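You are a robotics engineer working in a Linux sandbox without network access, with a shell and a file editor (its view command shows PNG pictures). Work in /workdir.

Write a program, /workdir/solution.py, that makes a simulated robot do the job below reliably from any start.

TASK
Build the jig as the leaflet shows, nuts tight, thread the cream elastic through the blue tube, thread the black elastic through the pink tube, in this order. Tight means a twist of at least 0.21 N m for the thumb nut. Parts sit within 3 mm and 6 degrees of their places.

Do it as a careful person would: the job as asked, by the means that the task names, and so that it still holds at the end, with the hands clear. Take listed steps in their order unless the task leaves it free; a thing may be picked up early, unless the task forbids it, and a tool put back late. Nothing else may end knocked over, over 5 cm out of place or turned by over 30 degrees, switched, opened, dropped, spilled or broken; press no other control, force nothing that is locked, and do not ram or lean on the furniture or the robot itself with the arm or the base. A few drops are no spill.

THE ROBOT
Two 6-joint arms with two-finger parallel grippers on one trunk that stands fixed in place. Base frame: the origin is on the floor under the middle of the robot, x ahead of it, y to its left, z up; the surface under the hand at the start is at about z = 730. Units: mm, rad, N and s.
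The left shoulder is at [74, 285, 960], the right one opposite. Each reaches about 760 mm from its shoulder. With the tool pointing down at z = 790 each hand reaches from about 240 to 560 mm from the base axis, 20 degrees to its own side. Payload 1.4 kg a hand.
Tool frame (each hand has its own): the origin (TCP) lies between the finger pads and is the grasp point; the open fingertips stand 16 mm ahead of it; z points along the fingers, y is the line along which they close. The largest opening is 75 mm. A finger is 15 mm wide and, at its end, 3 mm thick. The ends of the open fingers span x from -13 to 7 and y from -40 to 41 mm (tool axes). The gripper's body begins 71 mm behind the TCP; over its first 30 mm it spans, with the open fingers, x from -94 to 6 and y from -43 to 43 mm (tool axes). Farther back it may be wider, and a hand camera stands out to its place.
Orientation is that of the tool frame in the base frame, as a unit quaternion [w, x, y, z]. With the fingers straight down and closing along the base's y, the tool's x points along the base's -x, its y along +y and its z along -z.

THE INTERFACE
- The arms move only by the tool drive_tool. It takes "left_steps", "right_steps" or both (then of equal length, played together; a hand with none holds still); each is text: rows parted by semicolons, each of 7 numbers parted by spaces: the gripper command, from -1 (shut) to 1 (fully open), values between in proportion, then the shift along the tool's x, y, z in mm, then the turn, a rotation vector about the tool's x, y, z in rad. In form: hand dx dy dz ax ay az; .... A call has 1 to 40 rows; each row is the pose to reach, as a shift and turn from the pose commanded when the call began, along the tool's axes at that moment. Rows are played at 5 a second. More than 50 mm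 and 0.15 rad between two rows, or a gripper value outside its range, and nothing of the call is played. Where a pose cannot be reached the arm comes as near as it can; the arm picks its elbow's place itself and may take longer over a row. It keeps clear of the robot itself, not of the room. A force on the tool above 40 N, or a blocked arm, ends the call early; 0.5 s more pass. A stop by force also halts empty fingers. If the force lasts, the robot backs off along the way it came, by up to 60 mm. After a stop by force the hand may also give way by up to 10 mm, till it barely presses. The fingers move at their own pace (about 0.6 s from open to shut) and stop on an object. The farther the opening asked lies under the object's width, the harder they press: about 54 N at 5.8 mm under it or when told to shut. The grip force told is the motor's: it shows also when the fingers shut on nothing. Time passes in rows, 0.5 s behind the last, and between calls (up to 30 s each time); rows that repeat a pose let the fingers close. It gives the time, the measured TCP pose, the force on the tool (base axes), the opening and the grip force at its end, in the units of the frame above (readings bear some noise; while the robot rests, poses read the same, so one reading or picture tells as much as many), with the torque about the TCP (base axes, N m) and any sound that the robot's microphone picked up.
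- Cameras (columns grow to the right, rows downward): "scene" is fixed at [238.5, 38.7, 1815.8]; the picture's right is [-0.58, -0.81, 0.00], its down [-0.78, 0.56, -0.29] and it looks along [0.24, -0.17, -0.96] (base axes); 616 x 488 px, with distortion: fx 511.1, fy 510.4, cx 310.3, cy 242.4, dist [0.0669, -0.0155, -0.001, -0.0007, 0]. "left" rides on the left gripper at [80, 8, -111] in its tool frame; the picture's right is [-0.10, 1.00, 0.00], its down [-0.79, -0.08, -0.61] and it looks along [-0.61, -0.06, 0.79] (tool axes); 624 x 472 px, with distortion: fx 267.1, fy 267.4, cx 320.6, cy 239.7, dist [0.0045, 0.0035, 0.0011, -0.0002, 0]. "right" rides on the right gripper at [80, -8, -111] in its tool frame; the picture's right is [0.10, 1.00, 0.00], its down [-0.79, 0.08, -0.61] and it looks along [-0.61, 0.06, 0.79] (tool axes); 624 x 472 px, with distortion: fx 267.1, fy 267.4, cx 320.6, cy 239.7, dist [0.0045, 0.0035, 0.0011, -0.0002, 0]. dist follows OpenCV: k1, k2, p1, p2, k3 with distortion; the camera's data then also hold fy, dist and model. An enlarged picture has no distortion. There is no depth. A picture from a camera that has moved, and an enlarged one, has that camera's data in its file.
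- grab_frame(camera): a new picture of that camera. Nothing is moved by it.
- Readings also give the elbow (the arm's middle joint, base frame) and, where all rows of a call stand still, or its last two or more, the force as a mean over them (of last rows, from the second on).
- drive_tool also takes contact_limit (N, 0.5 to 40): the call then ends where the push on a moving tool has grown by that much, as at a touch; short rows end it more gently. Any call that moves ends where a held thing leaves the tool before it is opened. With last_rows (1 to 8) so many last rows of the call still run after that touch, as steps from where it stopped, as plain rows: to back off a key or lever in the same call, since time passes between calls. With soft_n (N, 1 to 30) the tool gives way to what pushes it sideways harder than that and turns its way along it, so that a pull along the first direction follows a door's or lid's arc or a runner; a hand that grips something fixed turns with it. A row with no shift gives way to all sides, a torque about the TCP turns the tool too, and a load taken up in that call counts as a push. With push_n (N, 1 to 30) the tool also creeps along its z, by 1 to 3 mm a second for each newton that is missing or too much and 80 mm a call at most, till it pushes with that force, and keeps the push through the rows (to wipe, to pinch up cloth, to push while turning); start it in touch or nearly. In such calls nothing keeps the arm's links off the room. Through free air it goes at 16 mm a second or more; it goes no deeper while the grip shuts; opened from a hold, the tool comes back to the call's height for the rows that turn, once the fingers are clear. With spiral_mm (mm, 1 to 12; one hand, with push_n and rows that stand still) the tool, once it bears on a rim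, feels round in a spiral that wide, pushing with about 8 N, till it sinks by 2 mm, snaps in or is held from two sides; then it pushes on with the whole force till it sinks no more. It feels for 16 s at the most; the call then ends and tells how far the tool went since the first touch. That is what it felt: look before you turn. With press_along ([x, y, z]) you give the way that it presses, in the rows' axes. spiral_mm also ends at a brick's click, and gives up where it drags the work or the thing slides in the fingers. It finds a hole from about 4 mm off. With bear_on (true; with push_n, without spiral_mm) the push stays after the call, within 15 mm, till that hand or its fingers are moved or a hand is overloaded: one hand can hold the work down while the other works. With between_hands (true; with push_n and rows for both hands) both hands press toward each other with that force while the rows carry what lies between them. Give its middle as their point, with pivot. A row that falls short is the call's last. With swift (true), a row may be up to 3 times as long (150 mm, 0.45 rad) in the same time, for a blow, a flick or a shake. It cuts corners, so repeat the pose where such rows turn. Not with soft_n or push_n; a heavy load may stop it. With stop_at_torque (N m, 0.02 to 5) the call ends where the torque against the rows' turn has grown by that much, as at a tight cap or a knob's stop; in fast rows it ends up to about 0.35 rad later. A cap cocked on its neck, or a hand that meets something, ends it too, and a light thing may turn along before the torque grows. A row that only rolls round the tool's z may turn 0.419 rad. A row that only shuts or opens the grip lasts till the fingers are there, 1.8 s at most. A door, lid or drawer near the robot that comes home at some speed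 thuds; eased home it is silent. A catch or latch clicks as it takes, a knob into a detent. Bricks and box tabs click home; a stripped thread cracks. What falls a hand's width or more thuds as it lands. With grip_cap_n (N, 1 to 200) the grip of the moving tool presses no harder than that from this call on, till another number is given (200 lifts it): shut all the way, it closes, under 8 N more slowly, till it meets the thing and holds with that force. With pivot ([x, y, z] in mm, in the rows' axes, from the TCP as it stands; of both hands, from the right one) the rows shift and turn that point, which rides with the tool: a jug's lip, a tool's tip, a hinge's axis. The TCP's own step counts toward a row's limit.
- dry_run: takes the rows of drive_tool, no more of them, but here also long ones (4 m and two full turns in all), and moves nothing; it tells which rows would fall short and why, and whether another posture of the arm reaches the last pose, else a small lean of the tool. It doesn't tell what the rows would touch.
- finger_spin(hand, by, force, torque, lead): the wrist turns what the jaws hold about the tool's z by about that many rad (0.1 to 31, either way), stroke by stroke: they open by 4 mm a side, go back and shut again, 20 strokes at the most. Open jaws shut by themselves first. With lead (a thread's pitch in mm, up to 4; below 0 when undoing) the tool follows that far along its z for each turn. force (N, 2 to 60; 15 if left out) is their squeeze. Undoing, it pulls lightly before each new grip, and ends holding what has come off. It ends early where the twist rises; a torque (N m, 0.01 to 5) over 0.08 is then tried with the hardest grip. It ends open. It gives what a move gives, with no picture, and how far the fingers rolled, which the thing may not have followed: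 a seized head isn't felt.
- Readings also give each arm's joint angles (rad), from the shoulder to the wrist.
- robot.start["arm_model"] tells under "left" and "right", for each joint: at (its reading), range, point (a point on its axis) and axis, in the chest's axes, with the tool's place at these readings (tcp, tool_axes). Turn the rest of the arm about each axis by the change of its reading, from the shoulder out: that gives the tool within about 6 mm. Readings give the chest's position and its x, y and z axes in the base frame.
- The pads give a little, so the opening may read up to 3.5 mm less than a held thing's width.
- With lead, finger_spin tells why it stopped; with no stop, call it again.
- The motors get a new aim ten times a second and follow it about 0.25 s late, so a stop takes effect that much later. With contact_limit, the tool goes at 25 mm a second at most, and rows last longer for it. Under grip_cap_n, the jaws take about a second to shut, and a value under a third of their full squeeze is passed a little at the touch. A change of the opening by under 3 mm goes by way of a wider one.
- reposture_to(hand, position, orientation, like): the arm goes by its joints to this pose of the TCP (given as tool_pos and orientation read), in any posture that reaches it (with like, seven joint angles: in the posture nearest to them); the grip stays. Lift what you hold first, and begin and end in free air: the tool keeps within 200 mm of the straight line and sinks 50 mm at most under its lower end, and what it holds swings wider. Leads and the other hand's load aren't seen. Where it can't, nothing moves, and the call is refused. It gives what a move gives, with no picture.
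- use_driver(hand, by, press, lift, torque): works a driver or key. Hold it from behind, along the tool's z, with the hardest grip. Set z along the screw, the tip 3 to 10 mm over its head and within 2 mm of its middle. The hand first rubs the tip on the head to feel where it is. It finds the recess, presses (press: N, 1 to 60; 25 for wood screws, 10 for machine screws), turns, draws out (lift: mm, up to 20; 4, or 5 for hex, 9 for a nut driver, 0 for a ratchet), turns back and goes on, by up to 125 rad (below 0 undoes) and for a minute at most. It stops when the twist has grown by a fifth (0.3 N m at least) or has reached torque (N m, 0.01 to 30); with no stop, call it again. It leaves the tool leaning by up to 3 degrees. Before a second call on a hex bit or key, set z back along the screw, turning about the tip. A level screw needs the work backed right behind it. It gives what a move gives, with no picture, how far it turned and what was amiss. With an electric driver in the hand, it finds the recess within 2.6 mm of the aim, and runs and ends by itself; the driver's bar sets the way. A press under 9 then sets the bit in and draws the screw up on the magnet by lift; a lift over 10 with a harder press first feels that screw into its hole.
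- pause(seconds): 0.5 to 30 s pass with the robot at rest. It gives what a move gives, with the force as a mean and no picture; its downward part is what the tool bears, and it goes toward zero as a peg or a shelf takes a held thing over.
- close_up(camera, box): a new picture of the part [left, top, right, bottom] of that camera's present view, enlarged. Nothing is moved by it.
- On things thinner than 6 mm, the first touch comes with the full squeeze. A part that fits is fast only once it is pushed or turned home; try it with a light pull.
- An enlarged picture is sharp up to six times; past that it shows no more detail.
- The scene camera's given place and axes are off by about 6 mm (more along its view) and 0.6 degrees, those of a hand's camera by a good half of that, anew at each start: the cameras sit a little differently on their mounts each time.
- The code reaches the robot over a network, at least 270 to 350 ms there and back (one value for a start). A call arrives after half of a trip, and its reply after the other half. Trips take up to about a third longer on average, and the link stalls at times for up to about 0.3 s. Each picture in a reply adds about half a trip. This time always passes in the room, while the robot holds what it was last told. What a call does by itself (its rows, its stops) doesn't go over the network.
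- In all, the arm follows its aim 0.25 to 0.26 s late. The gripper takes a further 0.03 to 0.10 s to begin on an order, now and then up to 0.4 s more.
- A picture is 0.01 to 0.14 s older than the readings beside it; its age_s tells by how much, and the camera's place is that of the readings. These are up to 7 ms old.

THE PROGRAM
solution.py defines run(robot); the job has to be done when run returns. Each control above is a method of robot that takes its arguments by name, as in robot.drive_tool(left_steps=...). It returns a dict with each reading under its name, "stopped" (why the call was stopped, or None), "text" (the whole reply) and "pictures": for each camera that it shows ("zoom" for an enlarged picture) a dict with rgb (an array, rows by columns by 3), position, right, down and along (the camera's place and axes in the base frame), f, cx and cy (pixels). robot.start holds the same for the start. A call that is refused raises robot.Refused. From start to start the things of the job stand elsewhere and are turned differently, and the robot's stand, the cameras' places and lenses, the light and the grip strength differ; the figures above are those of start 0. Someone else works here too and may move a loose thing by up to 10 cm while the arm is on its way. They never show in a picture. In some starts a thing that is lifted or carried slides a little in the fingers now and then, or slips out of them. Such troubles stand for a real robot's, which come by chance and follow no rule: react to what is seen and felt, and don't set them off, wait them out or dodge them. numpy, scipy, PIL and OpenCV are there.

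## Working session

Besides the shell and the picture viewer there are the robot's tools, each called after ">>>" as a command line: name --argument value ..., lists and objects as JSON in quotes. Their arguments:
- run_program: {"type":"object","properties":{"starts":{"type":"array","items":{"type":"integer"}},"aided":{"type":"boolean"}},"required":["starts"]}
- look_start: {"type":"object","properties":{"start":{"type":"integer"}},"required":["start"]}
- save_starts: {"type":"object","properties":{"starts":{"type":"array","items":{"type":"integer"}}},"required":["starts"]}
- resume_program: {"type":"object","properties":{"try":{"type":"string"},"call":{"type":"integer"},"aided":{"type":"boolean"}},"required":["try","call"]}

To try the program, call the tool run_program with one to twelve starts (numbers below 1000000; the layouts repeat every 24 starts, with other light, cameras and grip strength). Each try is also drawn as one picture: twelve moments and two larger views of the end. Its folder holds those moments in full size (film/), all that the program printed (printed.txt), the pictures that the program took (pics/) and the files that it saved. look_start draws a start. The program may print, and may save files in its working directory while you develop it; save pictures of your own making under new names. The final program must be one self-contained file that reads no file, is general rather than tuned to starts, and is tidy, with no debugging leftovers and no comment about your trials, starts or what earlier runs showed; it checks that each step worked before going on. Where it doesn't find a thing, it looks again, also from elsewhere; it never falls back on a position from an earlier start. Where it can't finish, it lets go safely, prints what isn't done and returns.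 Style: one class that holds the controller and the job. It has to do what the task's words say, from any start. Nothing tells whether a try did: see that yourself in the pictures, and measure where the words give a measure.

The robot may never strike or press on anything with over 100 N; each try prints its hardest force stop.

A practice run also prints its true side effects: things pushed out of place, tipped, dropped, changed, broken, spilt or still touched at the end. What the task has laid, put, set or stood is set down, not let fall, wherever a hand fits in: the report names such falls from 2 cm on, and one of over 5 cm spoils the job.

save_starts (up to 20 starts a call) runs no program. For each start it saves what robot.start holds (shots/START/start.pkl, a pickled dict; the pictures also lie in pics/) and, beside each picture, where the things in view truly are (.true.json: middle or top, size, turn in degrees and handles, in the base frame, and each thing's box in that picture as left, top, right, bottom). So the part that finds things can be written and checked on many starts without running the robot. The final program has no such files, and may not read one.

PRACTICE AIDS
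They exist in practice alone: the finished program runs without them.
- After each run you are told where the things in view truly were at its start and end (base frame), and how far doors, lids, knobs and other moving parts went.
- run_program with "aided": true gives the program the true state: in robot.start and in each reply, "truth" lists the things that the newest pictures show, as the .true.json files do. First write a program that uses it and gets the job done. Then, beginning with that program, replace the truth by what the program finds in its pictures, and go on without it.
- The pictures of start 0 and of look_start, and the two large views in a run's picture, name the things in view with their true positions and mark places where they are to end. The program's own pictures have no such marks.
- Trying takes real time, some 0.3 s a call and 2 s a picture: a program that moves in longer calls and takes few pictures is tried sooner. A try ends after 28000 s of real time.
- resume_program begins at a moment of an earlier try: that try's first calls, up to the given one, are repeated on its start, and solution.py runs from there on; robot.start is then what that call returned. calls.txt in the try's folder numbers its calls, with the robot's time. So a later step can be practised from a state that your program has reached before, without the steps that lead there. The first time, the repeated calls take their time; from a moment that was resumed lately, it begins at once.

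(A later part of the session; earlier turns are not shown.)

```bash
cd /workdir; awk '$1>193 && $1<310' runs/040_start116/log.txt | grep -v "viewpoint\|grasps\|  look\|travel" | cut -c1-170 | sed -n 12,75p
```

```text
 199.0 #94      sight -> True
 202.8 #95      sight right pipe@546,-583 True
 202.8 #96      sight -> True
 202.8 #96      close_on right pipe@546,-580 [544.4 -573.2 816.9|z 0.23 -0.88 -0.42]
 208.7 #99       settle right [544.4 -573.2 816.9|z 0.23 -0.88 -0.42] off [-1.4 -0.1 -2.2] 0.3deg F [-2.2  0.8  1.1] w 55.40 -> 2.65
 210.1 #100       fingers right 0 -> 23.40
 211.8 #101       line right [544.4 -573.2 846.9|z 0.23 -0.88 -0.42] off [-0.   1.4 -2.3] 0.4deg F [-1.4 -0.7 -1.2] w 23.40 -> True
 211.8 #101      close_on -> True
 211.8 #101     pick -> True
 211.8 #101    take -> pipe@546,-580
 211.8 #101    enter_tube right -45.00
 211.8 #101     hover right [-78.0 -45.0 73.0|z 1.00 0.00 -0.00]
 219.5 #102      gauge right [-78.0 -45.0 73.0|z 1.00 0.00 -0.00]
 219.5 #103       see_held v29
 219.5 #103       base_in v29 0.05 -> [-0.4  0.7 -0.6  0.2 -0.   0. ] fit(0.88 n183 c0.43 [432.4 -137.0 729.3|z 0.00 -0.00 1.00]) cpu 0.1
 219.5 #103      gauge -> [432.4 -137.0 729.4|z 0.00 -0.00 1.00]
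 221.7 #104      line right [483.6 -253.2 809.9|z -0.02 0.41 -0.91] off [1.6 0.  0.4] 0.3deg F [-0.9  0.8 -0.7] w 23.40 -> True
 226.1 #107      settle right [483.6 -253.2 809.9|z -0.02 0.41 -0.91] off [0.5 0.1 0.1] 0.4deg F [ 2.8  0.1 -1. ] w 23.40 -> 0.68
 226.1 #107     hover -> [432.4 -137.0 729.4|z 0.00 -0.00 1.00]
 227.9 #108     settle right [483.4 -251.2 794.9|z -0.02 0.41 -0.91] off [-0.5 -0.8  0. ] 0.5deg F [-1.   0.2  0.9] w 23.40 -> 0.78
 227.9 #108     gauge right [-79.0 -45.0 58.0|z 1.00 0.00 -0.00] False
 227.9 #109      see_held v30
 227.9 #109      base_in v30 0.05 -> [ 0.9  0.9 -0.5  0.1 -0.1  0.2] fit(0.89 n163 c0.39 [432.0 -135.6 729.4|z 0.00 -0.00 1.00]) cpu 0.1
 227.9 #109     gauge -> [432.0 -135.6 729.5|z 0.00 -0.00 1.00]
 227.9 #109     front [-34.1  -0.3   1.3] [57.  -0.7  0.9] [0.3 1.  0.9]
 231.3 #110     gauge right [-52.0 -45.0 58.0|z 1.00 0.00 -0.00] False
 231.3 #111      see_held v31
 231.3 #111      base_in v31 0.05 -> [ 0.2  0.1  0.4 -0.4  0.2  0.2] fit(0.87 n181 c0.43 [432.9 -136.2 730.4|z -0.01 0.00 1.00]) cpu 0.1
 231.3 #111     gauge -> [432.7 -136.1 730.4|z -0.01 0.00 1.00]
 231.3 #111     front [-11.   -1.5   0.7] [57.  -0.8  1.2] [-1.3 -3.  -0.3]
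 235.1 #112     gauge right [-7.5 -45.0 58.0|z 1.00 0.00 -0.00] False
 235.1 #113      see_held v32
 235.1 #113      base_in v32 0.05 -> [ 0.9 -0.4  0.9 -0.3 -0.2  0.1] fit(0.82 n195 c0.53 [433.2 -135.4 731.0|z -0.01 -0.00 1.00]) cpu 0.1
 235.1 #113     gauge -> [433.1 -135.4 730.9|z -0.01 -0.00 1.00]
 235.1 #113     front [27.1  0.   2.7] [57.  -0.1  0.7] [-1.  -2.6 -0.4]
 237.4 #114    enter_tube -> [433.1 -135.4 730.9|z -0.01 -0.00 1.00]
 237.4 #114    let_go right 35.40 [ 0.4 -8.  45. ]
 238.8 #115     fingers right 35.40 -> 35.70
 240.0 #116     line right [482.6 -197.1 842.3|z -0.01 0.40 -0.92] off [ 5.5 -2.1  6.9] 1.2deg F [-0.6  0.8 -0.9] w 35.70 -> True
 240.0 #116    push_pipe right -45.00
 243.8 #118     line right [481.9 -213.9 784.0|z 0.00 0.00 -1.00] off [-0.8 -0.5 -3.5] 0.4deg F [ 0.1 -0.3  1.3] w 0.00 -> True
 243.8 #119     base_in v33 0.05 -> [ 0.7  0.5 -0.1  0.1 -0.1  0.1] fit(0.93 n97 c0.27 [432.2 -135.6 729.9|z 0.00 -0.00 1.00]) cpu 0.1
 246.8 #120     line right [479.9 -182.4 783.7|z -0.00 0.00 -1.00] off [  0.9 -16.2  -0. ] 2.8deg F [-2.7 -4.3  1.1] w 0.00 -> True
 249.1 #122     line right [481.9 -215.8 830.0|z 0.00 0.00 -1.00] off [7.5 0.4 5.1] 1.8deg F [-0.1  0.8 -0.5] w 0.00 -> True
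 249.1 #122    expect pipe@478,-147 [0.0 -45.0 58.0|z 1.00 0.00 -0.00]
 249.1 #122     inspect pipe@478,-147 [0.0 -45.0 58.0|z 1.00 0.00 -0.00]
 251.8 #124      base_in v34 0.05 -> [-0.7 -1.3  0.9 -0.1 -0.3 -0.1] fit(0.86 n226 c0.61 [434.2 -136.9 731.0|z -0.00 -0.01 1.00]) cpu 0.1
 251.8 #124      seen_at v34 [434.2 -137.0 730.9|z -0.00 -0.00 1.00] pipe@479,-147 [0.0 -45.0 58.0|z 1.00 0.00 -0.00]
 251.8 #124       seen_at [np.float64(0.33), np.float64(0.26), np.float64(0.32), np.float64(0.29), np.float64(0.42), np.float64(0.49), np.float64(0.88)] 26 [  0.1  -0.1 -
 251.8 #124      seen_at -> [-17.2 -44.9 58.1|z 1.00 -0.00 0.00]
 251.8 #124     inspect -> [-17.2 -44.9 58.1|z 1.00 -0.00 0.00]
 251.8 #124    expect -> [-17.2 -44.9 58.1|z 1.00 -0.00 0.00]
 251.8 #124    push_pipe right -45.00
 257.2 #126     line right [482.0 -214.0 784.0|z 0.00 0.00 -1.00] off [-1.   1.3 -3.1] 0.4deg F [-0.9 -0.1  1.8] w 0.00 -> True
 257.2 #127     base_in v35 0.05 -> [ 0.9  0.5  0.   0.  -0.1  0.2] fit(0.89 n95 c0.27 [432.3 -135.5 730.0|z 0.00 -0.00 1.00]) cpu 0.0
 260.1 #128     line right [480.0 -182.2 783.9|z -0.00 0.00 -1.00] off [  0.5 -17.1  -0.9] 2.9deg F [-1.8 -5.1  0.9] w 0.00 -> True
 262.4 #130     line right [482.0 -215.9 830.0|z 0.00 0.00 -1.00] off [4.  2.5 7.7] 1.6deg F [-0.5 -0.5 -0.7] w 0.00 -> True
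 262.4 #130    expect pipe@479,-151 [0.0 -45.0 58.0|z 1.00 0.00 -0.00]
 262.4 #130     inspect pipe@479,-151 [0.0 -45.0 58.0|z 1.00 0.00 -0.00]
 265.1 #132      base_in v36 0.05 -> [-1.  -1.   0.8 -0.1 -0.2 -0.1] fit(0.88 n220 c0.59 [433.9 -137.4 730.8|z -0.00 -0.00 1.00]) cpu 0.1
 265.1 #132      seen_at v36 [434.0 -137.5 730.8|z -0.00 -0.00 1.00] pipe@479,-151 [0.0 -45.0 58.0|z 1.00 0.00 -0.00]
 265.1 #132       seen_at [np.float64(0.33), np.float64(0.32), np.float64(0.3), np.float64(0.37), np.float64(0.53), np.float64(0.51), np.float64(0.93)] 29 [ -0.   -0.2 -1
 265.1 #132      seen_at -> [-17.3 -44.8 58.0|z 1.00 -0.00 0.00]
 265.1 #132     inspect -> [-17.3 -44.8 58.0|z 1.00 -0.00 0.00]
```

```bash
cd /workdir; awk '$1>265.5 && $1<310' runs/040_start116/log.txt | grep -v "viewpoint\|grasps\|  look\|travel\|base_in\|seen_at v\|seen_at \[\|inspect" | cut -c1-170; grep -n "def enter_tube" -B2 -A100 dev/build.py
```

```text
 270.4 #134     line right [482.0 -214.2 784.0|z 0.00 0.00 -1.00] off [-3.   1.3 -2.3] 0.6deg F [ 0.8 -0.1  0.6] w 0.00 -> True
 273.2 #136     line right [479.9 -182.4 783.7|z -0.00 0.00 -1.00] off [ -1.6 -16.7   1.4] 2.9deg F [-2.7 -4.1  1. ] w 0.00 -> True
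 275.7 #138     line right [482.1 -216.1 830.0|z 0.00 0.00 -1.00] off [3.7 0.8 2.2] 1.5deg F [-1.  -0.2 -1.2] w 0.00 -> True
 275.7 #138    expect pipe@479,-152 [0.0 -45.0 58.0|z 1.00 0.00 -0.00]
 278.4 #140      seen_at -> [-17.3 -44.8 58.0|z 1.00 -0.00 0.00]
 278.4 #140    expect -> [-17.3 -44.8 58.0|z 1.00 -0.00 0.00]
 278.4 #140    push_pipe right -45.00
 283.8 #142     line right [482.0 -214.2 784.0|z 0.00 0.00 -1.00] off [-1.1  1.4 -0.1] 0.3deg F [ 0.3 -0.6  1.2] w 0.00 -> True
 286.6 #144     line right [480.0 -182.6 783.7|z -0.00 0.00 -1.00] off [  3.7 -16.4   2.6] 3.0deg F [-2.2 -4.3  1.7] w 0.00 -> True
 289.1 #146     line right [482.1 -216.2 830.0|z 0.00 0.00 -1.00] off [2.5 0.6 1.6] 1.2deg F [-0.6 -0.3 -0.3] w 0.00 -> True
 289.1 #146    expect pipe@479,-152 [0.0 -45.0 58.0|z 1.00 0.00 -0.00]
 291.8 #148      seen_at -> [-14.1 -44.9 58.1|z 1.00 -0.00 0.00]
 291.8 #148    expect -> [-14.1 -44.9 58.1|z 1.00 -0.00 0.00]
 291.8 #148   !! slide_pipe the guide pipe couldn't be pushed home
 291.8 #148   free_hand right
 291.8 #148   free_hand left
 291.8 #148   slide_pipe -45.00
 291.8 #148    push_pipe right -45.00
 297.1 #150     line right [482.0 -214.3 784.0|z 0.00 0.00 -1.00] off [ 0.3 -0.3 -1.8] 0.5deg F [ 0.4 -0.1  0.5] w 0.00 -> True
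 300.1 #152     line right [479.9 -182.7 783.6|z -0.00 0.00 -1.00] off [-1.4 -1.5 -1.6] 0.7deg F [-1.3 -0.3  0.6] w 0.00 -> True
 302.5 #154     line right [482.1 -216.3 830.0|z 0.00 0.00 -1.00] off [ 7.4 -2.4  4. ] 1.5deg F [-0.6 -0.1  0.5] w 0.00 -> True
 302.5 #154    expect pipe@479,-149 [0.0 -45.0 58.0|z 1.00 0.00 -0.00]
 305.2 #156      seen_at -> [-1.4 -45.4 57.9|z 1.00 -0.00 -0.00]
 305.2 #156    expect -> [-1.4 -45.4 57.9|z 1.00 -0.00 -0.00]
 305.2 #157   CHECKPOINT slide_pipe 157 MB 211
 305.2 #157   slide_pipe 45.00
 305.2 #157    lay_tube 45.00
 305.2 #157     confirm pink@388,-139 [0.0 45.0 58.0|z 1.00 -0.00 -0.00]
 305.2 #157      expect pink@388,-139 [0.0 45.0 58.0|z 1.00 -0.00 -0.00]
 308.1 #159        seen_at -> [0.4 45.5 58.3|z 1.00 0.01 0.01]
 308.1 #159      expect -> [0.4 45.5 58.3|z 1.00 0.01 0.01]
 308.1 #159    CHECKPOINT lay_tube 159 MB 211
 308.1 #159    make_room list6 45
 308.1 #159    take pipe
 308.1 #159     pick right pipe@616,-420 True
138-        self.confirm(part, seat)
139-
140:    def enter_tube(self, hand, y):
141-        """Slide the held pipe into the tube as far as the fingers allow. Gives the base's pose, or None."""
142-
143-        def at(front, high, pitch=0.0):
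144-            return pose(ry(-pitch), [front, y, AXIS_Z + high]) @ pose(lane_seat(y)[:3, :3], [-44, 0, 0])
145-
146-        def tool_at(*stop):
147-            return base @ at(*stop) @ inv(self.in_hand[hand])
148-
149-        def go(*stops, **options):
150-            self.follow(hand, [tool_at(*stop) for stop in stops], touching=True, hold=3, **options)
151-
152-        def front():
153-            say("front", apply(self.held_at(hand, base), [0, 0, 44]) - [0, y, AXIS_Z], self.held_at(hand, base)[:3, 2] * 57, base[:3, :3].T @ self.reply[hand + "_contact_force"])
154-            return apply(self.held_at(hand, base), [0, 0, 44])[0]
155-
156-        base, inside = self.hover(hand, at(-34, 15)), False
157-        go((-34, 7), (-33, 0))
158-        self.settle(hand, tool_at(-32, 0), 1.0, apply(self.in_hand[hand], [0, 0, 44]), tries=2)
159-        try:
160-            for least, *ways in PIPE_LEGS:
161-                for stops in ways:
162-                    if stops:
163-                        go(*stops, contact_limit=10)
164-                    seen = self.gauge(hand, at(least + 10, 0), False)
165-                    base = base if seen is None else seen
166-                    if front() > least:
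167-                        break
168-                else:
169-                    return None
170-            go((31, 0))
171-            inside = True
172-            return base
173-        finally:
174-            if self.held[hand] and not inside:
175-                go((min(front(), -24), 1), (-36, 2), (-38, 18))
176-
177-    def push_pipe(self, hand, y):
178-        """Push the pipe's end flush with the rail, with the flat of the shut fingers."""
179-        above, behind, home = (pose(hand_frame(0), [x, y, z]) for x, z in ((-82, 100), (-80, 54), (-49.2, 54)))
180-        self.opening[hand], base = 0.0, self.cal.base()
181-        self.travel(hand, base @ above)
182-        self.line(hand, base @ behind)
183-        base = self.base_in(self.look(hand, apply(base, SHAPES["base"].corners)), 0.05)
184-        if base is not None:
185-            self.line(hand, base @ home, step=8, touching=True, hold=3)
186-            self.follow(hand, [base @ moved(home, [-12, 0, 0])], hold=0)
187-        self.line(hand, self.cal.base() @ above, hold=0)
188-
189-    def slide_pipe(self, y):
190-        """Slide a guide pipe through the tube at y, from the base's left."""
191-        hand, seat = self.builder, lane_seat(y)
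192-        part = self.seated("pipe", seat)
193-        if part is None:
194-            self.lay_tube(y)
195-            self.make_room([self.cal.base() @ T for T in pipe_poses(y)], 45)
196-            part = self.take("pipe")
197-            base = next((b for b in (self.enter_tube(hand, y) for _ in range(3)) if b is not None), None)
198-            if base is None:
199-                raise Trouble("the guide pipe didn't go into its tube")
200-            self.let_go(hand, self.width(hand) + 12, 45 * UP - 8 * base[:3, 0])
201-            self.accept(part, moved(seat, [-13, 0, 0]))
202-        for _ in range(4):
203-            self.push_pipe(hand, y)
204-            self.accept(part, moved(seat, [self.expect(part, seat)[0, 3], 0, 0]))
205-            if abs(part.seat[0, 3]) < 2.2:
206-                break
207-        else:
208-            raise Trouble("the guide pipe couldn't be pushed home")
209-        tube = self.seated(TUBES[y], seat)
210-        if colour_match(self.look(hand, tube.points()), tube.kind, tube.T)[0] < 0.25:
211-            tube.seat = part.seat = None
212-            self.shift(part)
213-            raise Trouble("the " + NAMES[tube.kind] + " isn't seen round its pipe")
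214-
215-    def off_line(self, hand, base, over, way):
216-        """Where the held part would pass over's level, moved along way: x and y of the tool; and its height."""
217-        off = (self.tool(hand) @ self.in_hand[hand] - base @ over)[:3, 3]
218-        return np.r_[(off - way * off[2] / way[2]) @ self.tool(hand)[:3, :2], off[2]]
219-
220-    def aim_at_stud(self, hand, base, over, aside):
221-        """Land, by sight, where a nod of the arm brings the held part to over, and aside (mm) along the tool's x."""
222-        aim = None
223-        for attempt in range(10):
224-            fall = self.swing(hand, SHOULDER, self.in_hand[hand][:3, 3])
225-            G = base @ over @ inv(self.in_hand[hand])
226-            goal = self.cal.readings(hand, moved(G, 5 * fall / fall[2] + aside * G[:3, 0]))
227-            if aim is None:
228-                aim = goal + np.where(BACK_OFF > 0, *BAND)
229-            else:
230-                aim = aim + (0.9 if attempt == 1 else 0.55) * (goal - self.joints(hand))
231-            self.land(hand, aim)
232-            base = self.gauge(hand, over)
233-            if base is None:
234-                base, aim = self.hover(hand, moved(over, 14 * UP), 0), None
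235-                continue
236-            x, y, height = self.off_line(hand, base, over, fall)
237-            say("landed", x - aside, y, height)
238-            if abs(x - aside) < 0.6 + 0.08 * attempt and abs(y) < 2.5 and 0.5 < height < 11:
239-                if abs(y) > 0.3:
240-                    self.nudge(hand, ROLL, -y / (self.swing(hand, ROLL, self.in_hand[hand][:3, 3]) @ G[:3, 1]))
```

```bash
cd /workdir; ls; wc -l dev/*.py; cat build.sh
```

```text
build.sh
dev
pics
runs
shots
solution.py
start0
tmp
    65 dev/arm.py
    12 dev/at.py
    81 dev/basic.py
   396 dev/build.py
    83 dev/calib.py
   170 dev/calib_job.py
    14 dev/calls.py
    34 dev/consts.py
     9 dev/crop.py
   263 dev/detect.py
    22 dev/e1.py
    31 dev/e2.py
    32 dev/e3.py
    34 dev/e4.py
    31 dev/e5.py
    37 dev/e6.py
     4 dev/ed.py
    19 dev/evaldet.py
    21 dev/final.py
   312 dev/job.py
   150 dev/kin.py
    12 dev/lint.py
    33 dev/load.py
    59 dev/main.py
     9 dev/mont.py
    26 dev/off.py
   459 dev/pick.py
     6 dev/pics.py
    67 dev/plan.py
    50 dev/script.py
    43 dev/script_full.py
    54 dev/script_l15.py
     6 dev/script_main.py
   218 dev/shapes.py
    17 dev/show.py
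     9 dev/strip.py
    14 dev/sum.py
   343 dev/thread.py
   159 dev/trace.py
   291 dev/vision.py
  3695 total
#!/bin/sh
cd /workdir/dev
PARTS="kin.py shapes.py vision.py detect.py calib.py consts.py arm.py plan.py job.py calib_job.py"
for f in pick.py build.py thread.py main.py; do [ -f $f ] && PARTS="$PARTS $f"; done
if [ "$1" = final ]; then cat $PARTS > ../solution.py; python3 strip.py; else cat $PARTS trace.py script.py > ../solution.py; fi
python3 -c "import ast;ast.parse(open('/workdir/solution.py').read())" && (python3 -m pyflakes ../solution.py 2>/dev/null | grep -v redefin | head; true)
```

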